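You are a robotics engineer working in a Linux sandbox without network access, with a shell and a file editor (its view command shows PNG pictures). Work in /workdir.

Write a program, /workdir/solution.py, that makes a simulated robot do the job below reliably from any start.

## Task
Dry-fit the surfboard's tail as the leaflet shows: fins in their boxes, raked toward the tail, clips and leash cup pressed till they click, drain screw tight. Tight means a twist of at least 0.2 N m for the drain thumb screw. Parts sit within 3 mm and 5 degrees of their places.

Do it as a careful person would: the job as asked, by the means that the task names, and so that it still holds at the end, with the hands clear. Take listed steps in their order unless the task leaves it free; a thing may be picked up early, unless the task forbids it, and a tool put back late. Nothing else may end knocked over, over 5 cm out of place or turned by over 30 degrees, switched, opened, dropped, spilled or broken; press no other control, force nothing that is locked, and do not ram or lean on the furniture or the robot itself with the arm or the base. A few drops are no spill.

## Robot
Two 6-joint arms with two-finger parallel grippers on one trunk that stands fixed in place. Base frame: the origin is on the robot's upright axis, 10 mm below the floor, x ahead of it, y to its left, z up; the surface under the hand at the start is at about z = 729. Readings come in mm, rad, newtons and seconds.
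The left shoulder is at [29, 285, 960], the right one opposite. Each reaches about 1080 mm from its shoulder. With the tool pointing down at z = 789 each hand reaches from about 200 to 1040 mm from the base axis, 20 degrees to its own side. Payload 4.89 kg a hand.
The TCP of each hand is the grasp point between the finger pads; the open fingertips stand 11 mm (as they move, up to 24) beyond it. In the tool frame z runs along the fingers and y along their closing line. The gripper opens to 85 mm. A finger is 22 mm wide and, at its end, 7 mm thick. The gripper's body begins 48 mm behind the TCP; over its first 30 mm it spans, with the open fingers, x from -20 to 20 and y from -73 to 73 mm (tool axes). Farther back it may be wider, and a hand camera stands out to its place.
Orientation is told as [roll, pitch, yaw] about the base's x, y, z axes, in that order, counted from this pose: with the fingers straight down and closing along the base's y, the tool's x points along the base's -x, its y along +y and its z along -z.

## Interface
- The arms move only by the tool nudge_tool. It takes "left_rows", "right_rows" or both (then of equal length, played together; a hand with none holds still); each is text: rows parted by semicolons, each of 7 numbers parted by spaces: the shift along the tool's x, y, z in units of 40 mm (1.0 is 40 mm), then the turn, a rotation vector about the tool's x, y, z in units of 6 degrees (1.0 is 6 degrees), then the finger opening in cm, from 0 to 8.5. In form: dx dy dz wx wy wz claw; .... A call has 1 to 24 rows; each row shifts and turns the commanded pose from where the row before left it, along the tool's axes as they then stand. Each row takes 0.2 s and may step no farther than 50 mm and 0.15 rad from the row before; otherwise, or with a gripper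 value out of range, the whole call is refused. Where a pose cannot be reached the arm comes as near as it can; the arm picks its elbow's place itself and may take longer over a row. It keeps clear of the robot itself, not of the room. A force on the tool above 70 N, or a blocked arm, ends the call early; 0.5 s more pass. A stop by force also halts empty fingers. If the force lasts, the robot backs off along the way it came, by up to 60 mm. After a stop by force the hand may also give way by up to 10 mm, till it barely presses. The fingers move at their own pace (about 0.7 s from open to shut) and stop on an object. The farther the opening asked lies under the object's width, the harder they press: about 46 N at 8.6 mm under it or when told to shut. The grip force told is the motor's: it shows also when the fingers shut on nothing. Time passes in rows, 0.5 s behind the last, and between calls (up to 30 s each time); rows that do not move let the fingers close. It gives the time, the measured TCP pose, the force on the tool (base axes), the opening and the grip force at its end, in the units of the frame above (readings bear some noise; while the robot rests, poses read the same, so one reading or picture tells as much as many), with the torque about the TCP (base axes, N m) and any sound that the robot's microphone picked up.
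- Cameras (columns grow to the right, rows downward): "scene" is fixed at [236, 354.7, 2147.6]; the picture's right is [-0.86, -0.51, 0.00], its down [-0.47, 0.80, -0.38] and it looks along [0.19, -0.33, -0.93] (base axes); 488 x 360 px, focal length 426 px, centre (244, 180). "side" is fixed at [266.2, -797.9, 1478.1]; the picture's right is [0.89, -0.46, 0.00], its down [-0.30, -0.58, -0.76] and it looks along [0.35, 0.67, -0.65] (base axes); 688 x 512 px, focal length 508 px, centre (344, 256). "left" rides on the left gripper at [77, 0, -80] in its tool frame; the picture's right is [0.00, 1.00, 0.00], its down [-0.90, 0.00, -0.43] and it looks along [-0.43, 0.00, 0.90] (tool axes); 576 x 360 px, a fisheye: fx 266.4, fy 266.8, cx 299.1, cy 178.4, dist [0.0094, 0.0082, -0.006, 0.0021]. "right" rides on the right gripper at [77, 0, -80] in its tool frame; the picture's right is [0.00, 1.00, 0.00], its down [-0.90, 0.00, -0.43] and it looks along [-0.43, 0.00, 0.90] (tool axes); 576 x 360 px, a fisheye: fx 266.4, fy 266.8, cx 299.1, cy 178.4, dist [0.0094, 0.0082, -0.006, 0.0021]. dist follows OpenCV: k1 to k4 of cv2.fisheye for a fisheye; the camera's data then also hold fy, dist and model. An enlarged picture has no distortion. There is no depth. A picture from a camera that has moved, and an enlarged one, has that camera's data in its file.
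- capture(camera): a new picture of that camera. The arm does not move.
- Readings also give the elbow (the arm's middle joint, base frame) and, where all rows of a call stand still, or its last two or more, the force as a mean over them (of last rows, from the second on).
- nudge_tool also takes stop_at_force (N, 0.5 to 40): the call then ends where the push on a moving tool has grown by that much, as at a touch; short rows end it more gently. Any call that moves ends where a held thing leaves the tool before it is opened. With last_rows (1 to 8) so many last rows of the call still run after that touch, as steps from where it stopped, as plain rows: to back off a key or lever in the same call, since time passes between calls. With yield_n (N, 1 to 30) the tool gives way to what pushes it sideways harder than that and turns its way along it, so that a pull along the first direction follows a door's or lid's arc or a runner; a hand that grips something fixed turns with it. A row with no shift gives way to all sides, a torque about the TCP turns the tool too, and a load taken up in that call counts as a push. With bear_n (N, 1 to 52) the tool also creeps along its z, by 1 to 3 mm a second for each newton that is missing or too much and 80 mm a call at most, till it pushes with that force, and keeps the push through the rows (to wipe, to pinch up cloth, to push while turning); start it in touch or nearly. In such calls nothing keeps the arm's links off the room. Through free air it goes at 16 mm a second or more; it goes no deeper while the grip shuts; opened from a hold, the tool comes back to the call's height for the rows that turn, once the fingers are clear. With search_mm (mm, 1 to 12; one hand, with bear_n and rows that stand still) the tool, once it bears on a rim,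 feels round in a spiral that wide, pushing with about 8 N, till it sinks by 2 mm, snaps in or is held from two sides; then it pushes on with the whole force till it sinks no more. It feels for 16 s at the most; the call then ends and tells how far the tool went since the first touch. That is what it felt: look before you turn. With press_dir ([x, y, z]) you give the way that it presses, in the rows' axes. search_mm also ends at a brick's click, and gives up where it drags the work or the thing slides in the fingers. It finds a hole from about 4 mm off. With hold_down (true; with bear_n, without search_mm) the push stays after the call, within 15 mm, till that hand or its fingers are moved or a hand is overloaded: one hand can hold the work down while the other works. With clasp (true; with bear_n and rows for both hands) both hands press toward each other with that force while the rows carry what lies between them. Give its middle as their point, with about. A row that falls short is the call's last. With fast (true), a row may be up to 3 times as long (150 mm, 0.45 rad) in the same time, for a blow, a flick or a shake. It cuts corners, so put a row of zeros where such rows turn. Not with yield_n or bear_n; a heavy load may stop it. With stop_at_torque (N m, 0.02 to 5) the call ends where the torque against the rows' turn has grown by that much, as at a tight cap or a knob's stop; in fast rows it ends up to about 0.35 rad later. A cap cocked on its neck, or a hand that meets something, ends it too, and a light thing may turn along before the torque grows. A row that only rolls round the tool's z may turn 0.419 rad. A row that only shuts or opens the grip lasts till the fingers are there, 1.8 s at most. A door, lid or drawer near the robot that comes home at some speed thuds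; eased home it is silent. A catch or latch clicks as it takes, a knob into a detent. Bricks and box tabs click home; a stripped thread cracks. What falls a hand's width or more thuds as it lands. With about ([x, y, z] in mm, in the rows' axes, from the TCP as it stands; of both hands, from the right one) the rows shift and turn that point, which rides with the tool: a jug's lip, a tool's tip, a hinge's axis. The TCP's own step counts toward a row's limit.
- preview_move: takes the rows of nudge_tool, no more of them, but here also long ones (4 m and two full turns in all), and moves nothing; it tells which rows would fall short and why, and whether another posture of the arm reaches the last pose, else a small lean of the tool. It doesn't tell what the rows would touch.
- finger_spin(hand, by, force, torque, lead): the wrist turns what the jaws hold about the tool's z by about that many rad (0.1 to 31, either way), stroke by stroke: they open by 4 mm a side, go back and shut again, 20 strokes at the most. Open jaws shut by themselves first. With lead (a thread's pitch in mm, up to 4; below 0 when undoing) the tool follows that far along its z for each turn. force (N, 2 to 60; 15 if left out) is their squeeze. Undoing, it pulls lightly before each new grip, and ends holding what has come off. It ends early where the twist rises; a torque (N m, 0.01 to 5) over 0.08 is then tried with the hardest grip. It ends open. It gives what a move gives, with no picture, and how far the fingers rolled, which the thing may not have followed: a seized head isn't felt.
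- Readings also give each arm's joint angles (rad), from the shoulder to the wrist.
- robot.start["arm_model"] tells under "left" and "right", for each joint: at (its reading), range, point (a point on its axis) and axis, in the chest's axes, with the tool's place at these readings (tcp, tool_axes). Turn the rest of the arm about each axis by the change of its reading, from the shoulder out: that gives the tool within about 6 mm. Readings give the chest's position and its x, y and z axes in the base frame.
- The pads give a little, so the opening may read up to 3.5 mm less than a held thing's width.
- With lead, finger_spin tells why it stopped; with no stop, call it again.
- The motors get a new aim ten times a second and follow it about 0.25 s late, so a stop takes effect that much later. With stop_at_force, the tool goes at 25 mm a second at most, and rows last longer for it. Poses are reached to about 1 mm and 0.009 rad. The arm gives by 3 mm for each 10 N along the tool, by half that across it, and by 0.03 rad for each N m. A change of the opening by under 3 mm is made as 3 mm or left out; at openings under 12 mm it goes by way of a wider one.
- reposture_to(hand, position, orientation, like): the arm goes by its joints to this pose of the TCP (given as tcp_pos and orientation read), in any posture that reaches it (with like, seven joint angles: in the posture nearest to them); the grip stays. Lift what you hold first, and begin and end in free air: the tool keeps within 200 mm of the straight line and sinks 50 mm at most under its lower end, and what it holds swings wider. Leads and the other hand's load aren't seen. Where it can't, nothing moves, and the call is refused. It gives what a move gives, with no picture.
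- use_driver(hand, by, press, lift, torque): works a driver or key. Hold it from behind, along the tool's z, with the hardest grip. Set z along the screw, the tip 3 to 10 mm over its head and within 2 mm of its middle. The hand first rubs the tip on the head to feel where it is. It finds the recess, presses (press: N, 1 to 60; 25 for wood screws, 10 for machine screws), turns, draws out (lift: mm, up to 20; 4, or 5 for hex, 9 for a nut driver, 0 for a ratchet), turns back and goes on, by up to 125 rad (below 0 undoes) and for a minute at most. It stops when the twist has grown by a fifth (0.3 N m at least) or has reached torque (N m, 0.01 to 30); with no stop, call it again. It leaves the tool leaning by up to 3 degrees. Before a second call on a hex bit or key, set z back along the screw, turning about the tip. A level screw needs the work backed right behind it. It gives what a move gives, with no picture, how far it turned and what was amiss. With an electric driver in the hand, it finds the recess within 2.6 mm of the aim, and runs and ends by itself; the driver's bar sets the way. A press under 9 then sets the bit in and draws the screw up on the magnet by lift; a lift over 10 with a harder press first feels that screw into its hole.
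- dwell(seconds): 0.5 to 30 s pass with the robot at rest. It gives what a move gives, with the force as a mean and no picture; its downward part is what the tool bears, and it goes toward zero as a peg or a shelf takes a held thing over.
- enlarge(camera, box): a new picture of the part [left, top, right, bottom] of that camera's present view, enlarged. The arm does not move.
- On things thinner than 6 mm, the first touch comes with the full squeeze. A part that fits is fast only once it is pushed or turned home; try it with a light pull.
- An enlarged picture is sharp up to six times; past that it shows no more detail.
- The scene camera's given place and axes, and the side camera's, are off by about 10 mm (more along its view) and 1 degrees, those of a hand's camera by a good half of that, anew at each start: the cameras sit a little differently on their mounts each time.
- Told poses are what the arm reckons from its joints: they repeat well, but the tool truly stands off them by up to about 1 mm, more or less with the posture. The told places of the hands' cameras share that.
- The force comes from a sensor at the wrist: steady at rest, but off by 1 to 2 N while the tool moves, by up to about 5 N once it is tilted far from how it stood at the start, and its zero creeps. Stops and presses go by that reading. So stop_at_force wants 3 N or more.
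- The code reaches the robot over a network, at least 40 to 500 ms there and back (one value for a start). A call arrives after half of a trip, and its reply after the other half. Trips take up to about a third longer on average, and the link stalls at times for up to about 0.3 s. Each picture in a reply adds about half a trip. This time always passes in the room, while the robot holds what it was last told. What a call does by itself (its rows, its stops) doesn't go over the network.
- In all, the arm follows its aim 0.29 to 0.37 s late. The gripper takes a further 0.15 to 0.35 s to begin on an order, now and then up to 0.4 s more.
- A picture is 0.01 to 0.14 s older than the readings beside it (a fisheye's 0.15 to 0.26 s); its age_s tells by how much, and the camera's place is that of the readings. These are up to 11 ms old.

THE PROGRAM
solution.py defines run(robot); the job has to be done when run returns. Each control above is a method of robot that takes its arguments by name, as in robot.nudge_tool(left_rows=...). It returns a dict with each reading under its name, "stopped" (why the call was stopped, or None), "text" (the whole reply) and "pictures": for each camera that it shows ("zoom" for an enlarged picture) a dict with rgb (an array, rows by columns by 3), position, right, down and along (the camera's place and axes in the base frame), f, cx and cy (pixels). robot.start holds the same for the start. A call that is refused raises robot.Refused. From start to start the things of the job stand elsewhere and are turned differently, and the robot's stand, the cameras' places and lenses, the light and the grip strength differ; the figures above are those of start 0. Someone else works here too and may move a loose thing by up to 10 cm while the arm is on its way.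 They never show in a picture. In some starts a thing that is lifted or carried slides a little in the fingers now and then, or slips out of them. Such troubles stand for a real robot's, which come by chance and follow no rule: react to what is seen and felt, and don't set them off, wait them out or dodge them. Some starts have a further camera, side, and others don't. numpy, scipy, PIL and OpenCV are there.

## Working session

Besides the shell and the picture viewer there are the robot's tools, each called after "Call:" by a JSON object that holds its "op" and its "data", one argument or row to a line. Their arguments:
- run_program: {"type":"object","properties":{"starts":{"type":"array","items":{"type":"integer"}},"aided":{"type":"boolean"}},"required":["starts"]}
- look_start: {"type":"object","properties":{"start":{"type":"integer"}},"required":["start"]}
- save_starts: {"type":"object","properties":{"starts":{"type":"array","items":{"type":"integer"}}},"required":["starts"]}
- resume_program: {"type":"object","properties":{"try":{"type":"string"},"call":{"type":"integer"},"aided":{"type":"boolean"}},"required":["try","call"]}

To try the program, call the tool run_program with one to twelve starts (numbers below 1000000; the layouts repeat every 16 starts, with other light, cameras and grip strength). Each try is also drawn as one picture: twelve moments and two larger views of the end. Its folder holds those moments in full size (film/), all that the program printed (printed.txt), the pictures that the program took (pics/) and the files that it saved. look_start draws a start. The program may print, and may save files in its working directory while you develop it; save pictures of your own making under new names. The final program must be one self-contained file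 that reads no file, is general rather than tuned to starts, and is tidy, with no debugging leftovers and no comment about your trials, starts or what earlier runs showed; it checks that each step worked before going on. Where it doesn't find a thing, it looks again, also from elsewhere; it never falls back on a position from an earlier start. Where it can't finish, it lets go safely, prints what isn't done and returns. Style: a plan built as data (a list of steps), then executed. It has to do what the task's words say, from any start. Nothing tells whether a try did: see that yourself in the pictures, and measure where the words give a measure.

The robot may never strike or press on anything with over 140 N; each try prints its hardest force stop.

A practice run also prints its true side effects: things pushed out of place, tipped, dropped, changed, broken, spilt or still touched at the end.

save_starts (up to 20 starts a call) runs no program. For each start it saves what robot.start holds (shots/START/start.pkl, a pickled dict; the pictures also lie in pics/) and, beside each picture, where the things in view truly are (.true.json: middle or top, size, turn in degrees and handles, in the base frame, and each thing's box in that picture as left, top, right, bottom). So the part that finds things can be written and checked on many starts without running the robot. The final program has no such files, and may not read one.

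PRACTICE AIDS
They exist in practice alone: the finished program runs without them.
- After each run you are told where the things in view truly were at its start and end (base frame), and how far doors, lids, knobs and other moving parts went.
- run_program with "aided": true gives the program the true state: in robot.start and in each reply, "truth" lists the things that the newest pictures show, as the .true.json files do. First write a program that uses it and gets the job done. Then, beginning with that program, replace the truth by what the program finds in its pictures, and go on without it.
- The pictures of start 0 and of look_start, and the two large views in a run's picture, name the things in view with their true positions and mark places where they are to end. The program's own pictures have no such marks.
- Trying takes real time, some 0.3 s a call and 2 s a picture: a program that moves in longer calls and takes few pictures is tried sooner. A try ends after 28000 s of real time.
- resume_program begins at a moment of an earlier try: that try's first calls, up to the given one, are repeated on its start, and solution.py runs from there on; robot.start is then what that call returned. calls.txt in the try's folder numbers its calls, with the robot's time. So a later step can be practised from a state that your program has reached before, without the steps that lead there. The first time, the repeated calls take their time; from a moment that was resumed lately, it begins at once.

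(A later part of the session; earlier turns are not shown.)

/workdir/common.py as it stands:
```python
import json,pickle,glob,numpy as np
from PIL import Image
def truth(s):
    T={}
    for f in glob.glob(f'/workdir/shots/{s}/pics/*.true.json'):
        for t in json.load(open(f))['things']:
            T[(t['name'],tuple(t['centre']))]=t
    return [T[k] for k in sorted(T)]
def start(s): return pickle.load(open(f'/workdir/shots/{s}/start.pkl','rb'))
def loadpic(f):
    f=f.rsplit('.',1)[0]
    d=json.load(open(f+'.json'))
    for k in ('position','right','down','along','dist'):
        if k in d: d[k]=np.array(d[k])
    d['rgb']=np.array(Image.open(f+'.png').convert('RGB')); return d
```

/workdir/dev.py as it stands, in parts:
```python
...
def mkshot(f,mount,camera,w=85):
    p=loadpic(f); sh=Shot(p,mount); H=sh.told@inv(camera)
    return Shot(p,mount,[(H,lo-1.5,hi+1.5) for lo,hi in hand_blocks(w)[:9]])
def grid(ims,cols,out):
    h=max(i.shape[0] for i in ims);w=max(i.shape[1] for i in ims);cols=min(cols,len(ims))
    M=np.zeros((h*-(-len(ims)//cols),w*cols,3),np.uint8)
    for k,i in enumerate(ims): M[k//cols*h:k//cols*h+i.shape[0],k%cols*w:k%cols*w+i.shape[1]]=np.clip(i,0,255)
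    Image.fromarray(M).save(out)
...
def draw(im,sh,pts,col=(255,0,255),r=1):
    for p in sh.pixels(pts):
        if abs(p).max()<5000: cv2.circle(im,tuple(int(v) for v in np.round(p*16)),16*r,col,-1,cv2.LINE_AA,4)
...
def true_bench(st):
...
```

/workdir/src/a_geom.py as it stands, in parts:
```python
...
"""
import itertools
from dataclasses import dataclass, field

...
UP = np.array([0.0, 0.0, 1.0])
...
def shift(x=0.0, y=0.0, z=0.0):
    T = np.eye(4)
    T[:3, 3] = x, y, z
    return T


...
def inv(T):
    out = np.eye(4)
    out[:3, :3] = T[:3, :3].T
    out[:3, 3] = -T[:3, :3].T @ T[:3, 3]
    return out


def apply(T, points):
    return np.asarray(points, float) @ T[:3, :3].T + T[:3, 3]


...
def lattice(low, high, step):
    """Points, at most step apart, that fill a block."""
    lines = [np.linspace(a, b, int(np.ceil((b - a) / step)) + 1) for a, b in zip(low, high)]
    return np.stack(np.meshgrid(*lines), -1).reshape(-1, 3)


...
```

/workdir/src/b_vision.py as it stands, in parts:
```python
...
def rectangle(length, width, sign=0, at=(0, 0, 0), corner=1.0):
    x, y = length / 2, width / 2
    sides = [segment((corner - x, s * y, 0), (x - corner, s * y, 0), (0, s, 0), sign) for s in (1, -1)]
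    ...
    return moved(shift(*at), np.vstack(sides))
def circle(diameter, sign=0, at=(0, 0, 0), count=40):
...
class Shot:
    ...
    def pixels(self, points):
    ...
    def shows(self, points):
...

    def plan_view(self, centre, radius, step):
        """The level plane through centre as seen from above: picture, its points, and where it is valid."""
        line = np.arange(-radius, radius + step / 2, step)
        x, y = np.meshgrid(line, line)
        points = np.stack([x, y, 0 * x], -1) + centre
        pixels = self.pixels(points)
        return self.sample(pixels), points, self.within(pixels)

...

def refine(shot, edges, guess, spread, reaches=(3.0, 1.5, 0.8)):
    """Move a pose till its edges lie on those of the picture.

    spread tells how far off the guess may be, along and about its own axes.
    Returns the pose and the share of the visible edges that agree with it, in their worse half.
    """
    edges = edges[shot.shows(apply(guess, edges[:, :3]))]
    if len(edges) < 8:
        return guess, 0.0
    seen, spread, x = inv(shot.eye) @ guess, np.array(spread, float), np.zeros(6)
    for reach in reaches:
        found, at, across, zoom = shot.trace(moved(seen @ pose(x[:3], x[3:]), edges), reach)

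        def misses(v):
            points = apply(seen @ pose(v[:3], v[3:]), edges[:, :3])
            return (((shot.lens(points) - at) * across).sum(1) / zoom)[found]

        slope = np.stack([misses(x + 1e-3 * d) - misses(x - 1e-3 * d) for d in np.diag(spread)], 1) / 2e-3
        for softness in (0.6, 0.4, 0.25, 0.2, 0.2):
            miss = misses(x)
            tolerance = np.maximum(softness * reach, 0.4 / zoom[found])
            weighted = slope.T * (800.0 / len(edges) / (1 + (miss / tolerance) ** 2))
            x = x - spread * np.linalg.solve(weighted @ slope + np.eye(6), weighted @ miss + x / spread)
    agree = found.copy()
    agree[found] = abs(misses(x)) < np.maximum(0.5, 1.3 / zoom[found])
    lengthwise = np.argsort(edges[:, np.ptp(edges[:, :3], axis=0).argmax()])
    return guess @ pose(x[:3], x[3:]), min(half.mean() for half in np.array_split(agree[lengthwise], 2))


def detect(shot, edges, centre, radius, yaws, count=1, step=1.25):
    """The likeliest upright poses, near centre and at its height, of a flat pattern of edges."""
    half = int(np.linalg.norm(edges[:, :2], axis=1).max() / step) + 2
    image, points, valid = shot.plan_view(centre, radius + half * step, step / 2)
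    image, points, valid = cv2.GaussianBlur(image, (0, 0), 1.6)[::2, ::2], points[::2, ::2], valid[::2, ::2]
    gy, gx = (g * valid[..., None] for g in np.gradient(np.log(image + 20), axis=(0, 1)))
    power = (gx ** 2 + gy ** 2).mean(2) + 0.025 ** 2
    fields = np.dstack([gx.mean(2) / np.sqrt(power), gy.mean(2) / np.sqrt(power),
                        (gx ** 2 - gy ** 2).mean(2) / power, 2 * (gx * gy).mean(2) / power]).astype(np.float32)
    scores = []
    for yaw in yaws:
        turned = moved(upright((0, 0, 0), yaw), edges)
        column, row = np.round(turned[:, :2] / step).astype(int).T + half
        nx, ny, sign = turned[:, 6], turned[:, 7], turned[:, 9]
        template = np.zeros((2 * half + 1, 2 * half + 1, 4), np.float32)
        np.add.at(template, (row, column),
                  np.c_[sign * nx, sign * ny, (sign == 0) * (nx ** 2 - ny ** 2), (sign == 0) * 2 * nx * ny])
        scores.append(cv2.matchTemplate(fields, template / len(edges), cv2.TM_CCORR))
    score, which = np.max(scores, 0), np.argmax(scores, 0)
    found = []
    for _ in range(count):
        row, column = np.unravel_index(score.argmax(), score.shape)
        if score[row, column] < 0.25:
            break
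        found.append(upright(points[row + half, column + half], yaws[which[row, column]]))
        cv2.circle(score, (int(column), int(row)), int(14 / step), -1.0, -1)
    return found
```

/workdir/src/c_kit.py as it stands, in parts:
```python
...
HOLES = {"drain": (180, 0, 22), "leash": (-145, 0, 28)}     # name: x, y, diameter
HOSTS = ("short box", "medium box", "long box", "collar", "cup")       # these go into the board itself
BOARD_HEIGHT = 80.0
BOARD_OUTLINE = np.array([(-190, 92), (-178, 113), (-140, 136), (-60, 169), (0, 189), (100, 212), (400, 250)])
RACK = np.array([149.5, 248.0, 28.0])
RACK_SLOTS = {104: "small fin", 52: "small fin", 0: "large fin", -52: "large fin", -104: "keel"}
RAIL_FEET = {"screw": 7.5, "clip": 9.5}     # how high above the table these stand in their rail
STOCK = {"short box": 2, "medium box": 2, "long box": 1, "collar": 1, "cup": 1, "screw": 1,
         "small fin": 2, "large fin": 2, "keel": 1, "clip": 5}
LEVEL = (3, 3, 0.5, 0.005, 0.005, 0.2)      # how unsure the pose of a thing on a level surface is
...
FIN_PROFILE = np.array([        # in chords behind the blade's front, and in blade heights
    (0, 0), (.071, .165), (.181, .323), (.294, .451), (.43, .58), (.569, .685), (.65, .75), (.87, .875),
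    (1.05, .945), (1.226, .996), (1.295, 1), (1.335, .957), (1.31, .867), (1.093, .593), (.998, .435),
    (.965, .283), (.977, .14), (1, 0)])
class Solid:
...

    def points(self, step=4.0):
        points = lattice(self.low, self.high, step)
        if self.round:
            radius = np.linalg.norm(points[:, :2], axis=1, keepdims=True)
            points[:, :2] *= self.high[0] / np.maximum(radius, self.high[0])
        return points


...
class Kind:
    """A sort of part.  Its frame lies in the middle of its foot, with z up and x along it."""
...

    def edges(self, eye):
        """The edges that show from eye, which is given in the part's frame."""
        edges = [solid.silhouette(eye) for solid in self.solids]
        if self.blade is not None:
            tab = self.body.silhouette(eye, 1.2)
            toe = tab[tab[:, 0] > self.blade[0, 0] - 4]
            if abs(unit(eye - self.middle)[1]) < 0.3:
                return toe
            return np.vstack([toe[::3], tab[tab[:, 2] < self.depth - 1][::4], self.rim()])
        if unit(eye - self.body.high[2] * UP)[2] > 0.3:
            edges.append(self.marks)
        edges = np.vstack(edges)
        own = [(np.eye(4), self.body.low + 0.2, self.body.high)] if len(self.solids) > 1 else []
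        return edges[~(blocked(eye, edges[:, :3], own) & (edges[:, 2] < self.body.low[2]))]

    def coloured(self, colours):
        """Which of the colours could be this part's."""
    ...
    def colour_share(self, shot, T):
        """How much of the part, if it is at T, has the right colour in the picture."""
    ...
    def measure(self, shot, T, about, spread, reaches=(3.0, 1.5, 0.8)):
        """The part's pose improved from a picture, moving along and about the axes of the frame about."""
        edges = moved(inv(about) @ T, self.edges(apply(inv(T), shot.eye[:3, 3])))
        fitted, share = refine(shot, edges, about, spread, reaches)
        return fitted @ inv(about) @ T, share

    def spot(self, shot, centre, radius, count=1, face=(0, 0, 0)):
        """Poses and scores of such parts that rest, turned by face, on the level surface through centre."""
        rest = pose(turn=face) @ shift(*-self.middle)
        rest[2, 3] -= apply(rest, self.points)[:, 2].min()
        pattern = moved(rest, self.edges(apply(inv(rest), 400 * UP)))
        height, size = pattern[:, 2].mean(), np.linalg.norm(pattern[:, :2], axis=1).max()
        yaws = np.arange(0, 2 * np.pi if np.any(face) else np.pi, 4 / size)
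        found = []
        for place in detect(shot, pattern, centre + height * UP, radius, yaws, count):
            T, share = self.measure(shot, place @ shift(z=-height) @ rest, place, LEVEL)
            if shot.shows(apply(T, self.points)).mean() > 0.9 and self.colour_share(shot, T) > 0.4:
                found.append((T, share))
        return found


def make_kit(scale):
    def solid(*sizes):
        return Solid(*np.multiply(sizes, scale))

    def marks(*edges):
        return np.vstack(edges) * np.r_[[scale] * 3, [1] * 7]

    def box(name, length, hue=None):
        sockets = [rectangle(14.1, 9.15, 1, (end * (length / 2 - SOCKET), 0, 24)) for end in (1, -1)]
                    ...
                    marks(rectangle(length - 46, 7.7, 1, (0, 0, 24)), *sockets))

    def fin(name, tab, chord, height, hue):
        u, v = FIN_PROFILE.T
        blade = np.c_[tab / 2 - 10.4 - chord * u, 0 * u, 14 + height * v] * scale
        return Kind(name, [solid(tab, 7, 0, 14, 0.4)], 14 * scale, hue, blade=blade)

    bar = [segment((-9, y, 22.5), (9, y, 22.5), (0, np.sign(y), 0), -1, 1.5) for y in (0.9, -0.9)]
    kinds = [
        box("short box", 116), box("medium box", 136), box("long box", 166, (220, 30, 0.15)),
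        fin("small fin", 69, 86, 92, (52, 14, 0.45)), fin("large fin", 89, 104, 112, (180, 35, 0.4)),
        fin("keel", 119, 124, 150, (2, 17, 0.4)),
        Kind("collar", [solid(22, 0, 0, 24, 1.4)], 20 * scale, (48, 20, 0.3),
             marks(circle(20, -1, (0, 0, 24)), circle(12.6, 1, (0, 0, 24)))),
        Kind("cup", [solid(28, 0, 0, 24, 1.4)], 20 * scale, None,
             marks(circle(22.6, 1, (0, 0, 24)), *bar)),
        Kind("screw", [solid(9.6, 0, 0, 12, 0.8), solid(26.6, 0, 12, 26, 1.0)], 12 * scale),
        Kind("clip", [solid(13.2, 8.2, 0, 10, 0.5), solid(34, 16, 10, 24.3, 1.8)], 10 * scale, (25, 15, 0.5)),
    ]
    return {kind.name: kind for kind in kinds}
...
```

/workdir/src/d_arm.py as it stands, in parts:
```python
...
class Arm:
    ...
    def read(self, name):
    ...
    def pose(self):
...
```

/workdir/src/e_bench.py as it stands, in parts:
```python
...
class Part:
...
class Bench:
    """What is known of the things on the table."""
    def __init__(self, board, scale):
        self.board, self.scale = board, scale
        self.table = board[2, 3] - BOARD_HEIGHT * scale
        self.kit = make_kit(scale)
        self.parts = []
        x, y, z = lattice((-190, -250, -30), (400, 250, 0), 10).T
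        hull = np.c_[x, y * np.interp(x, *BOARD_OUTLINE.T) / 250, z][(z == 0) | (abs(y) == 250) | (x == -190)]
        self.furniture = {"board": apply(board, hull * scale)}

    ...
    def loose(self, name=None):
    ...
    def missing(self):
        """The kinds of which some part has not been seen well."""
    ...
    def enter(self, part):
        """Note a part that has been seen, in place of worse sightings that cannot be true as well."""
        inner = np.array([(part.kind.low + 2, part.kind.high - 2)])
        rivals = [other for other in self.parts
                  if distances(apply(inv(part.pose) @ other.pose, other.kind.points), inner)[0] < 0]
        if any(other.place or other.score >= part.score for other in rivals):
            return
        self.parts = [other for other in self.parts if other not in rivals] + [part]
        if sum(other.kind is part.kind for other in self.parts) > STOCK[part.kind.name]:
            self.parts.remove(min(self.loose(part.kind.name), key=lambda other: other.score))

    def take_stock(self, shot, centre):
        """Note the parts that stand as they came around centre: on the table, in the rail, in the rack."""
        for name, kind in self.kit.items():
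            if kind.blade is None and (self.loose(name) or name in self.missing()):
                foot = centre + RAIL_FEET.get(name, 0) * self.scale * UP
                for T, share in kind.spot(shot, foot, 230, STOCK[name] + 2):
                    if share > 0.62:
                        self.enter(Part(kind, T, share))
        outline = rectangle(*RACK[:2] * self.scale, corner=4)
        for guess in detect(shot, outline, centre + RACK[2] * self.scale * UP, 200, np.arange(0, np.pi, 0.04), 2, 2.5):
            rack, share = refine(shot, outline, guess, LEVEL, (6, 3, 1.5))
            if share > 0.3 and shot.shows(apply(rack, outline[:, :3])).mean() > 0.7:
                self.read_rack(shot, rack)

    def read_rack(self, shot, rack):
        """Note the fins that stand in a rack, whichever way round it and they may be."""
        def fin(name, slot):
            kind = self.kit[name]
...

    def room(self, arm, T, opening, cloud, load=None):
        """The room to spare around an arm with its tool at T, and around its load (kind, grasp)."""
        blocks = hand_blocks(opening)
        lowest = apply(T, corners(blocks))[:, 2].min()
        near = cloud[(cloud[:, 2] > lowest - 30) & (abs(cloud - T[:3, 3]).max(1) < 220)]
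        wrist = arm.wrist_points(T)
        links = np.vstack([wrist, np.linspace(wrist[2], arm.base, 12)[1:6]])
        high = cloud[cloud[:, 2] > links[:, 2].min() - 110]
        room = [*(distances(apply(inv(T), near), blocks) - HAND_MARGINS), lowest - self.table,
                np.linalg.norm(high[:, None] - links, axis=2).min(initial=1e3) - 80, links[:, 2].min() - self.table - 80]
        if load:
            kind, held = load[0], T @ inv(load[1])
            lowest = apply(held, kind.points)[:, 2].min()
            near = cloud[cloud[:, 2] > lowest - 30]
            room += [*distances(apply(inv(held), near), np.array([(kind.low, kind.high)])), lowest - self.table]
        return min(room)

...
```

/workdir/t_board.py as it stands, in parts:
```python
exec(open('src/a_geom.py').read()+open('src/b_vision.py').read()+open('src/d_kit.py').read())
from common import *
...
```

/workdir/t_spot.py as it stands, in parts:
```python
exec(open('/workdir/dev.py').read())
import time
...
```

View /workdir/v/m.png

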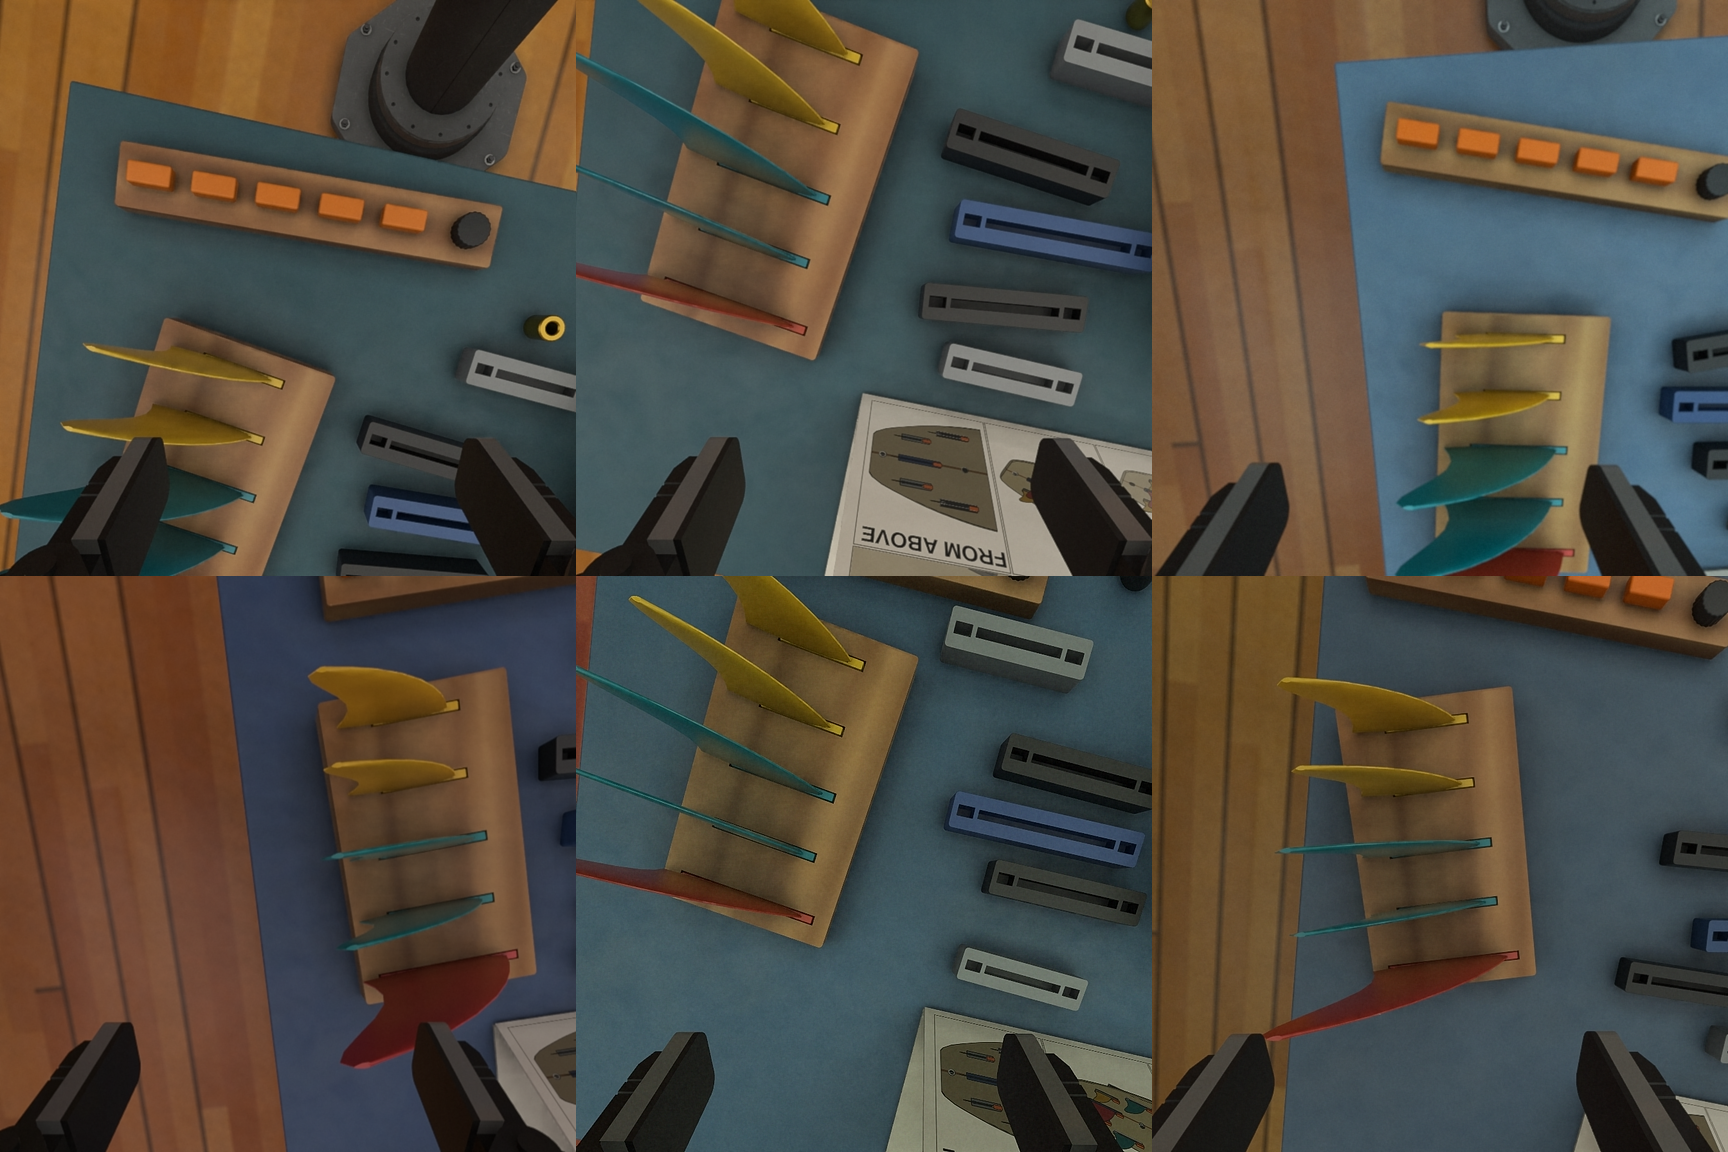

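```bash
cd /workdir && python3 - <<'E'
s=open('src/e_bench.py').read()
a=s.index("    def take_stock"); b=s.index("    def room(")
s=s[:a]+'''    def take_stock(self, shot, centre):
        """Note the things around centre that stand as they came, on the table or in the rail."""
        for name, kind in self.kit.items():
            if kind.blade is None and (self.loose(name) or name in self.missing()):
                foot = centre + RAIL_FEET.get(name, 0) * self.scale * UP
                for T, share in kind.spot(shot, foot, 230, STOCK[name] + 2):
                    if share > 0.55:
                        self.enter(Part(kind, T, share))
        self.fill_rack()

    def fill_rack(self):
        """Put the fins that have not been taken yet where the rack now stands."""
        for rack, (y, fin) in itertools.product(self.loose("rack"), self.racked.items()):
            fin.pose = rack.pose @ shift(0, y * self.scale, rack.kind.high[2] - fin.kind.depth)
            self.parts += [fin] * (fin not in self.parts)

'''+s[b:]
s=s.replace("        self.parts = []\n","        self.parts = []\n        self.racked = {y: Part(self.kit[name], None) for y, name in RACK_SLOTS.items()}\n")
s=s.replace('''        rivals = [other for other in self.parts
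                  if distances''','''        rivals = [other for other in self.parts if other not in self.racked.values()
                  and distances''')
open('src/e_bench.py','w').write(s)
s=open('src/c_kit.py').read()
s=s.replace('RACK = np.array([149.5, 248.0, 28.0])\n','TABS = {"small fin": 69, "large fin": 89, "keel": 119}\n').replace('"clip": 5}','"clip": 5, "rack": 1}')
s=s.replace("def fin(name, tab, chord, height, hue):\n        u, v = FIN_PROFILE.T","def fin(name, chord, height, hue):\n        (u, v), tab = FIN_PROFILE.T, TABS[name]")
s=s.replace('fin("small fin", 69, 86, 92, (52, 14, 0.45)), fin("large fin", 89, 104, 112, (180, 35, 0.4))','fin("small fin", 86, 92, (48, 15, 0.45)), fin("large fin", 104, 112, (178, 35, 0.35))').replace('fin("keel", 119, 124, 150, (2, 17, 0.4))','fin("keel", 124, 150, (3, 18, 0.4))')
s=s.replace('''    kinds = [
''','''    slots = [rectangle(TABS[name] + 2, 8.6, 1, (0, y, 28)) for y, name in RACK_SLOTS.items()]
    kinds = [
        Kind("rack", [solid(150, 248, 0, 28, 1.5)], 0, (30, 22, 0.2),
             marks(*(slot[slot[:, 0] > slot[:, 0].max() - 12] for slot in slots))),
''')
s=s.replace('''        yaws = np.arange(0, 2 * np.pi if np.any(face) else np.pi, 4 / size)
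        found = []
        for place in detect(shot, pattern, centre + height * UP, radius, yaws, count):
            T, share = self.measure(shot, place @ shift(z=-height) @ rest, place, LEVEL)
            if shot.shows(apply(T, self.points)).mean() > 0.9 and''','''        step = max(1.25, size / 50)
        yaws = np.arange(0, 2 * np.pi if np.any(face) or self.name == "rack" else np.pi, 3 * step / size)
        found = []
        for place in detect(shot, pattern, centre + height * UP, radius, yaws, count, step, self.coloured):
            T, share = self.measure(shot, place @ shift(z=-height) @ rest, place, LEVEL, (2.4 * step, 1.2 * step, 1))
            if shot.shows(apply(T, self.points[::7])).mean() > 0.85 and''')
s=s.replace('''        points = lattice(self.low, self.high, step)
''','''        points = lattice(self.low, self.high, max(4.0, min(self.high[:2]) / 10))
        points = points[((points == self.low) | (points == self.high)).any(1)]
''').replace("def points(self, step=4.0):","def points(self):")
open('src/c_kit.py','w').write(s)
s=open('src/b_vision.py').read()
s=s.replace("yaws, count=1, step=1.25):","yaws, count, step, coloured):")
s=s.replace('''    found = []
    for _ in range(count):''','''    score *= cv2.dilate((coloured(image) & valid).astype(np.uint8), np.ones((13, 13)))[half:-half, half:-half]
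    found = []
    for _ in range(count):''').replace("int(14 / step)","11")
open('src/b_vision.py','w').write(s)
E
python3 t_stock.py; python3 - <<'E'
exec(open('/workdir/dev.py').read())
A=pickle.load(open('sv.pkl','rb'));ims=[]
for st,k in ((0,4),(13,4),(15,4)):
    D=A[st]; b,_=true_bench(st); sh=mkshot(*D['sv'][k]); K=make_kit(D['scale'])['clip']; c=b.loose('clip')[2].pose[:3,3]; c[2]=D['board'][2,3]-70.5*D['scale']
    r=K.spot(sh,c,200,9); print([(T[:2,3].round().tolist(),round(float(q),2)) for T,q in r])
    im=cv2.resize(sh.image,None,fx=4,fy=4,interpolation=cv2.INTER_CUBIC).clip(0,255).astype(np.uint8)
    for T,q in r:
        for p in sh.pixels(apply(T,K.edges(apply(inv(T),sh.eye[:3,3]))[:,:3])): cv2.circle(im,tuple(int(v) for v in p*4+2),2,(255,0,255),-1)
    p=(sh.pixels(c)*4).astype(int); ims.append(im[max(0,p[1]-220):p[1]+180,max(0,p[0]-700):p[0]+700])
grid(ims,1,'v/m.png')
E
```

```text
0 22 ['small fin', 'large fin', 'keel', 'rack'] clip 0.78/1, clip 0.89/2, clip 0.94/2, clip 0.72/2, clip 0.61/20, collar 0.86/1, cup 0.96/0, long bo 1.00/1, medium  1.00/1, medium  0.98/2, screw 0.95/0, short b 0.94/2, short b 0.92/2
2 22 ['small fin', 'large fin', 'keel', 'rack'] clip 1.00/1, clip 1.00/2, clip 0.88/2, clip 0.94/2, clip 0.94/1, collar 0.98/1, cup 0.87/0, long bo 1.00/1, medium  1.00/2, medium  0.97/1, screw 1.00/0, short b 0.95/2, short b 0.96/1
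3 22 [] clip 1.00/2, clip 1.00/3, clip 0.89/3, clip 1.00/2, clip 1.00/2, collar 0.81/3, cup 0.98/0, keel 1.00/1, large f 1.00/2, large f 1.00/1, long bo 1.00/1, medium  0.99/1, medium  0.99/1, rack 0.60/0, screw 1.00/0, short b 0.90/3, short b 0.94/1, small f 1.00/2, small f 1.00/1
6 22 ['small fin', 'large fin', 'keel', 'rack'] clip 1.00/1, clip 0.78/1, clip 0.89/1, clip 0.83/1, clip 0.78/16, collar 0.97/1, cup 0.98/0, long bo 0.98/1, medium  1.00/1, medium  1.00/1, screw 1.00/0, short b 0.93/2, short b 0.93/2
13 22 [] clip 0.89/2, clip 1.00/2, clip 0.67/1, clip 1.00/2, clip 1.00/2, collar 0.86/1, cup 0.96/0, keel 1.00/1, large f 1.00/0, large f 1.00/0, long bo 0.97/1, medium  0.94/0, medium  0.98/1, rack 0.74/0, screw 1.00/0, short b 0.95/1, short b 0.89/1, small f 1.00/1, small f 1.00/0
15 23 [] clip 0.88/1, clip 1.00/1, clip 0.75/1, clip 0.94/1, clip 0.75/1, collar 0.95/1, cup 0.98/0, keel 1.00/2, large f 1.00/2, large f 1.00/2, long bo 0.98/0, medium  0.97/1, medium  0.90/1, rack 0.82/0, screw 1.00/0, short b 0.93/1, short b 0.98/110, small f 1.00/1, small f 1.00/1
[([438.0, -295.0], 0.94), ([429.0, -347.0], 0.83), ([445.0, -245.0], 0.56), ([421.0, -399.0], 0.56), ([413.0, -450.0], 0.72), ([431.0, -450.0], 0.39), ([435.0, -313.0], 0.67), ([440.0, -398.0], 0.44), ([447.0, -351.0], 0.56)]
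[([491.0, -353.0], 0.89), ([471.0, -451.0], 1.0), ([462.0, -500.0], 1.0), ([481.0, -401.0], 0.67), ([501.0, -302.0], 1.0), ([495.0, -336.0], 0.67)]
[([552.0, -211.0], 0.94), ([536.0, -303.0], 0.88), ([560.0, -164.0], 1.0), ([544.0, -255.0], 0.62), ([527.0, -351.0], 0.75), ([558.0, -175.0], 0.75), ([550.0, -308.0], 0.62), ([555.0, -195.0], 0.69)]
```

View /workdir/v/m.png

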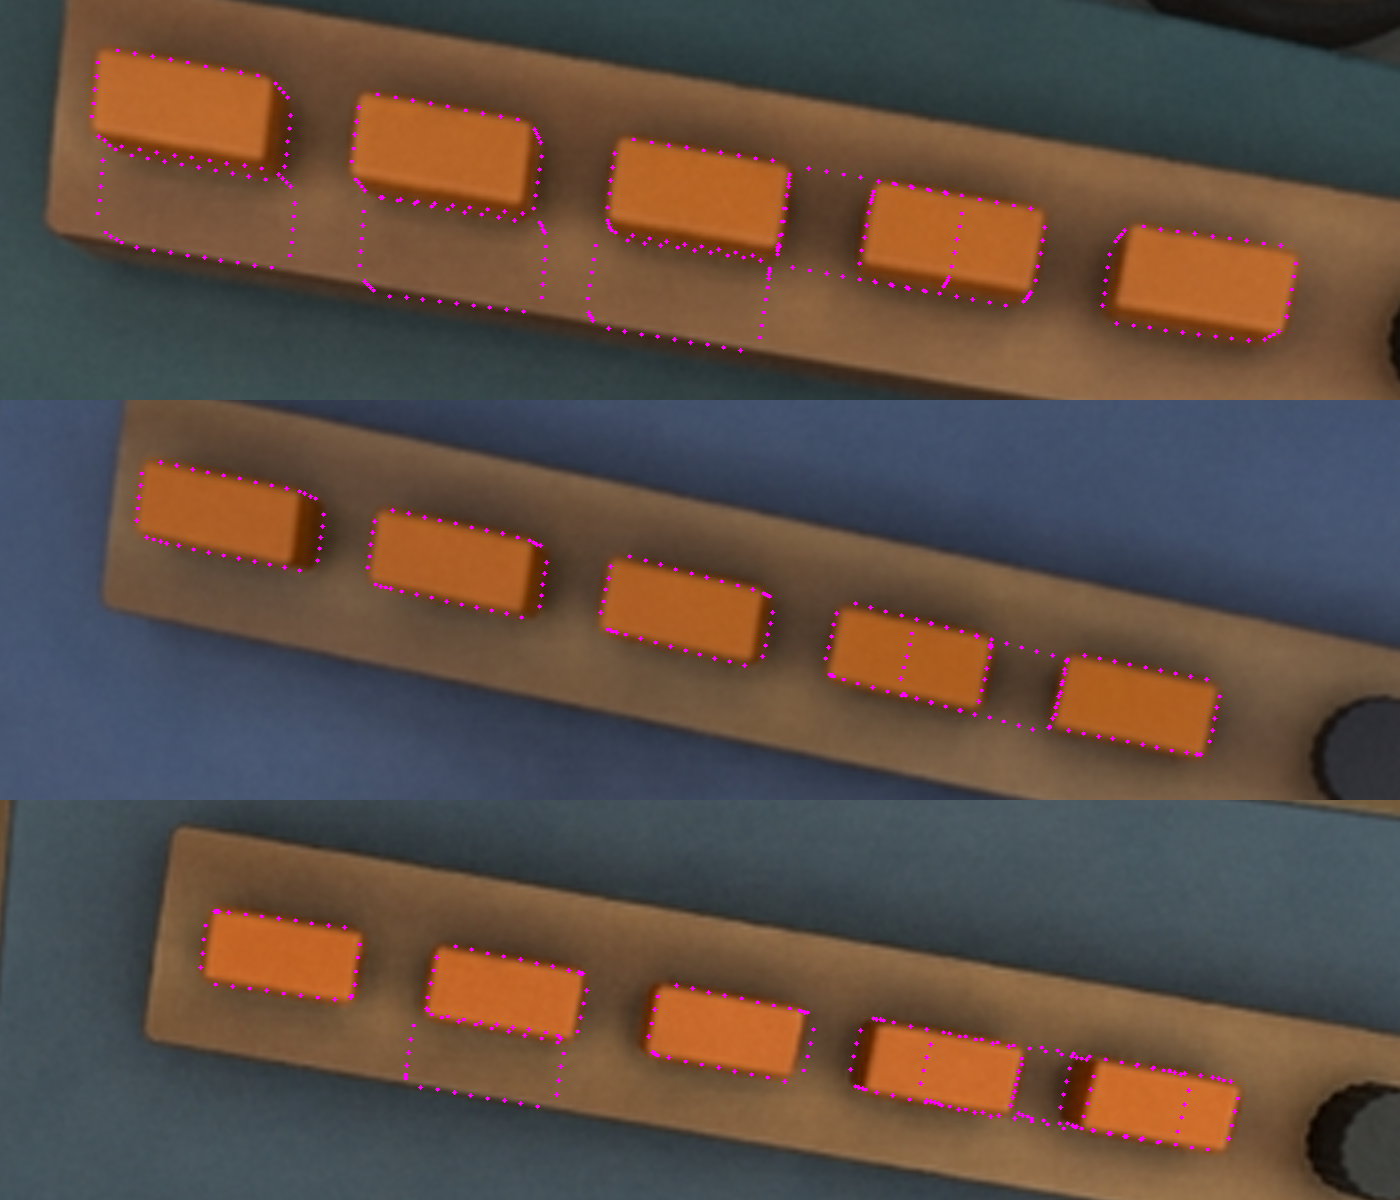

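```bash
cd /workdir && python3 - <<'E'
s=open('src/a_geom.py').read()
s=s.replace("import itertools\n","import copy\nimport itertools\n")
open('src/a_geom.py','w').write(s)
s=open('src/b_vision.py').read()
s=s.replace('''    def plan_view(self''','''    def tinted(self, hue):
        """The same view in grey, the brighter the more a thing leans toward that hue."""
        shot = copy.copy(self)
        weights = 80 * np.cos(np.radians(hue - np.array([0, 120, 240], np.float32)))
        shot.image = np.dstack([np.clip(100 + np.log(self.image + 20) @ weights, 0, None)] * 3)
        return shot

    def plan_view(self''')
open('src/b_vision.py','w').write(s)
s=open('src/c_kit.py').read()
s=s.replace('''    def edges(self, eye):
        """The edges that show from eye, which is given in the part's frame."""''','''    def edges(self, eye):
        """The edges that show from eye, which is given in the part's frame."""''')
s=s.replace('''reaches=(3.0, 1.5, 0.8)):
        """The part's pose improved''','''reaches=(3.0, 1.5, 0.8), sign=0):
        """The part's pose improved''').replace('''        fitted, share = refine(shot, edges, about''','''        edges[:, 9] += sign
        fitted, share = refine(shot, edges, about''')
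a=s.index("        found = []\n        for place in detect"); b=s.index("def make_kit")
s=s[:a]+'''        sign, view = (-1, shot.tinted(self.hue[0])) if self.hue and not len(self.marks) else (0, shot)
        pattern[:, 9] += sign
        found = []
        for place in detect(view, pattern, centre + height * UP, radius, yaws, count, step):
            T, share = self.measure(view, place @ shift(z=-height) @ rest, place, LEVEL, (2.4 * step, 1.2 * step, 1), sign)
            if self.colour_share(shot, T) > 0.4:
                found.append((T, share * shot.shows(apply(T, self.points[::7])).mean()))
        return found


'''+s[b:]
open('src/c_kit.py','w').write(s)
s=open('src/b_vision.py').read()
s=s.replace("yaws, count, step, coloured):","yaws, count, step):").replace('''    score *= cv2.dilate((coloured(image) & valid).astype(np.uint8), np.ones((13, 13)))[half:-half, half:-half]
''','')
open('src/b_vision.py','w').write(s)
E
sed -i 's/if share > 0.55:/if share > 0.5:/' src/e_bench.py; python3 t_stock.py;  python3 - <<'E'
exec(open('/workdir/dev.py').read())
A=pickle.load(open('sv.pkl','rb'));ims=[]
for st,k,n in ((15,0,'short box'),(15,1,'short box'),(15,2,'short box'),(0,3,'rack'),(2,3,'rack'),(6,3,'rack')):
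    D=A[st]; b=Bench(D['board'],D['scale']); a=D['sv'][k]; sh=mkshot(*a); K=b.kit[n]; sh.screen=b.furniture['board']
    ray=(sh.told@inv(a[2]))[:3,:3]@[-.3,0,.954]; c=sh.eye[:3,3]+ray*(b.table-sh.eye[2,3])/ray[2]
    r=K.spot(sh,c,230,4); print([(T[:2,3].round().tolist(),round(float(q),2)) for T,q in r])
    im=sh.image.astype(np.uint8).copy()
    for T,q in r:
        if q>.3: draw(im,sh,apply(T,K.edges(apply(inv(T),sh.eye[:3,3]))[:,:3]))
    ims.append(im)
grid(ims,3,'v/m.png')
E
```

```text
0 22 ['small fin', 'large fin', 'keel', 'rack'] clip 1.00/1, clip 0.78/0, clip 1.00/0, clip 1.00/1, clip 1.00/1, collar 0.86/1, cup 0.96/0, long bo 0.95/1, medium  1.00/1, medium  0.98/2, screw 0.95/0, short b 0.91/2, short b 0.92/2
2 21 ['small fin', 'large fin', 'keel', 'rack'] clip 1.00/2, clip 1.00/2, clip 1.00/1, clip 1.00/1, clip 1.00/1, collar 0.98/1, cup 0.87/0, long bo 1.00/1, medium  1.00/2, medium  0.97/1, screw 1.00/0, short b 0.95/2, short b 0.96/1
3 20 [] clip 0.72/0, clip 1.00/1, clip 1.00/2, clip 1.00/2, clip 1.00/1, collar 0.81/3, cup 0.98/0, keel 1.00/1, large f 1.00/2, large f 1.00/1, long bo 1.00/1, medium  0.99/1, medium  0.99/1, rack 0.56/0, screw 1.00/0, short b 0.90/3, short b 0.94/1, small f 1.00/2, small f 1.00/1
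6 21 [] clip 1.00/1, clip 0.72/1, clip 0.94/1, clip 1.00/0, clip 1.00/1, collar 0.97/1, cup 0.98/0, keel 1.00/211, large f 1.00/59, large f 1.00/77, long bo 0.98/1, medium  0.99/2, medium  1.00/1, rack 0.53/0, screw 1.00/0, short b 0.93/2, short b 0.93/2, small f 1.00/165, small f 1.00/118
13 21 [] clip 1.00/1, clip 1.00/1, clip 1.00/1, clip 1.00/1, clip 1.00/1, collar 0.86/1, cup 0.96/0, keel 1.00/1, large f 1.00/0, large f 1.00/0, long bo 0.97/1, medium  0.94/1, medium  0.98/1, rack 0.73/0, screw 1.00/0, short b 0.95/1, short b 0.89/1, small f 1.00/1, small f 1.00/0
15 21 [] clip 1.00/2, clip 1.00/1, clip 1.00/1, clip 1.00/1, clip 0.88/1, collar 0.95/1, cup 0.98/0, keel 1.00/2, large f 1.00/2, large f 1.00/2, long bo 0.98/0, medium  0.97/1, medium  0.90/1, rack 0.82/0, screw 1.00/0, short b 0.86/1, short b 0.93/1, small f 1.00/1, small f 1.00/1
[([658.0, -20.0], 0.41), ([660.0, 293.0], 0.15), ([683.0, 181.0], 0.07), ([658.0, 311.0], 0.08)]
[([658.0, -18.0], 0.86), ([651.0, -34.0], 0.54), ([664.0, -3.0], 0.49), ([639.0, -15.0], 0.38)]
[([656.0, -19.0], 0.85), ([935.0, -16.0], 0.93), ([873.0, -88.0], 0.62), ([870.0, -107.0], 0.62)]
[([676.0, -416.0], 0.52), ([727.0, -432.0], 0.18)]
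[([899.0, -266.0], 0.36), ([876.0, -254.0], 0.28), ([792.0, -471.0], 0.4)]
[([691.0, -399.0], 0.53), ([668.0, -392.0], 0.35), ([588.0, -414.0], 0.15)]
```

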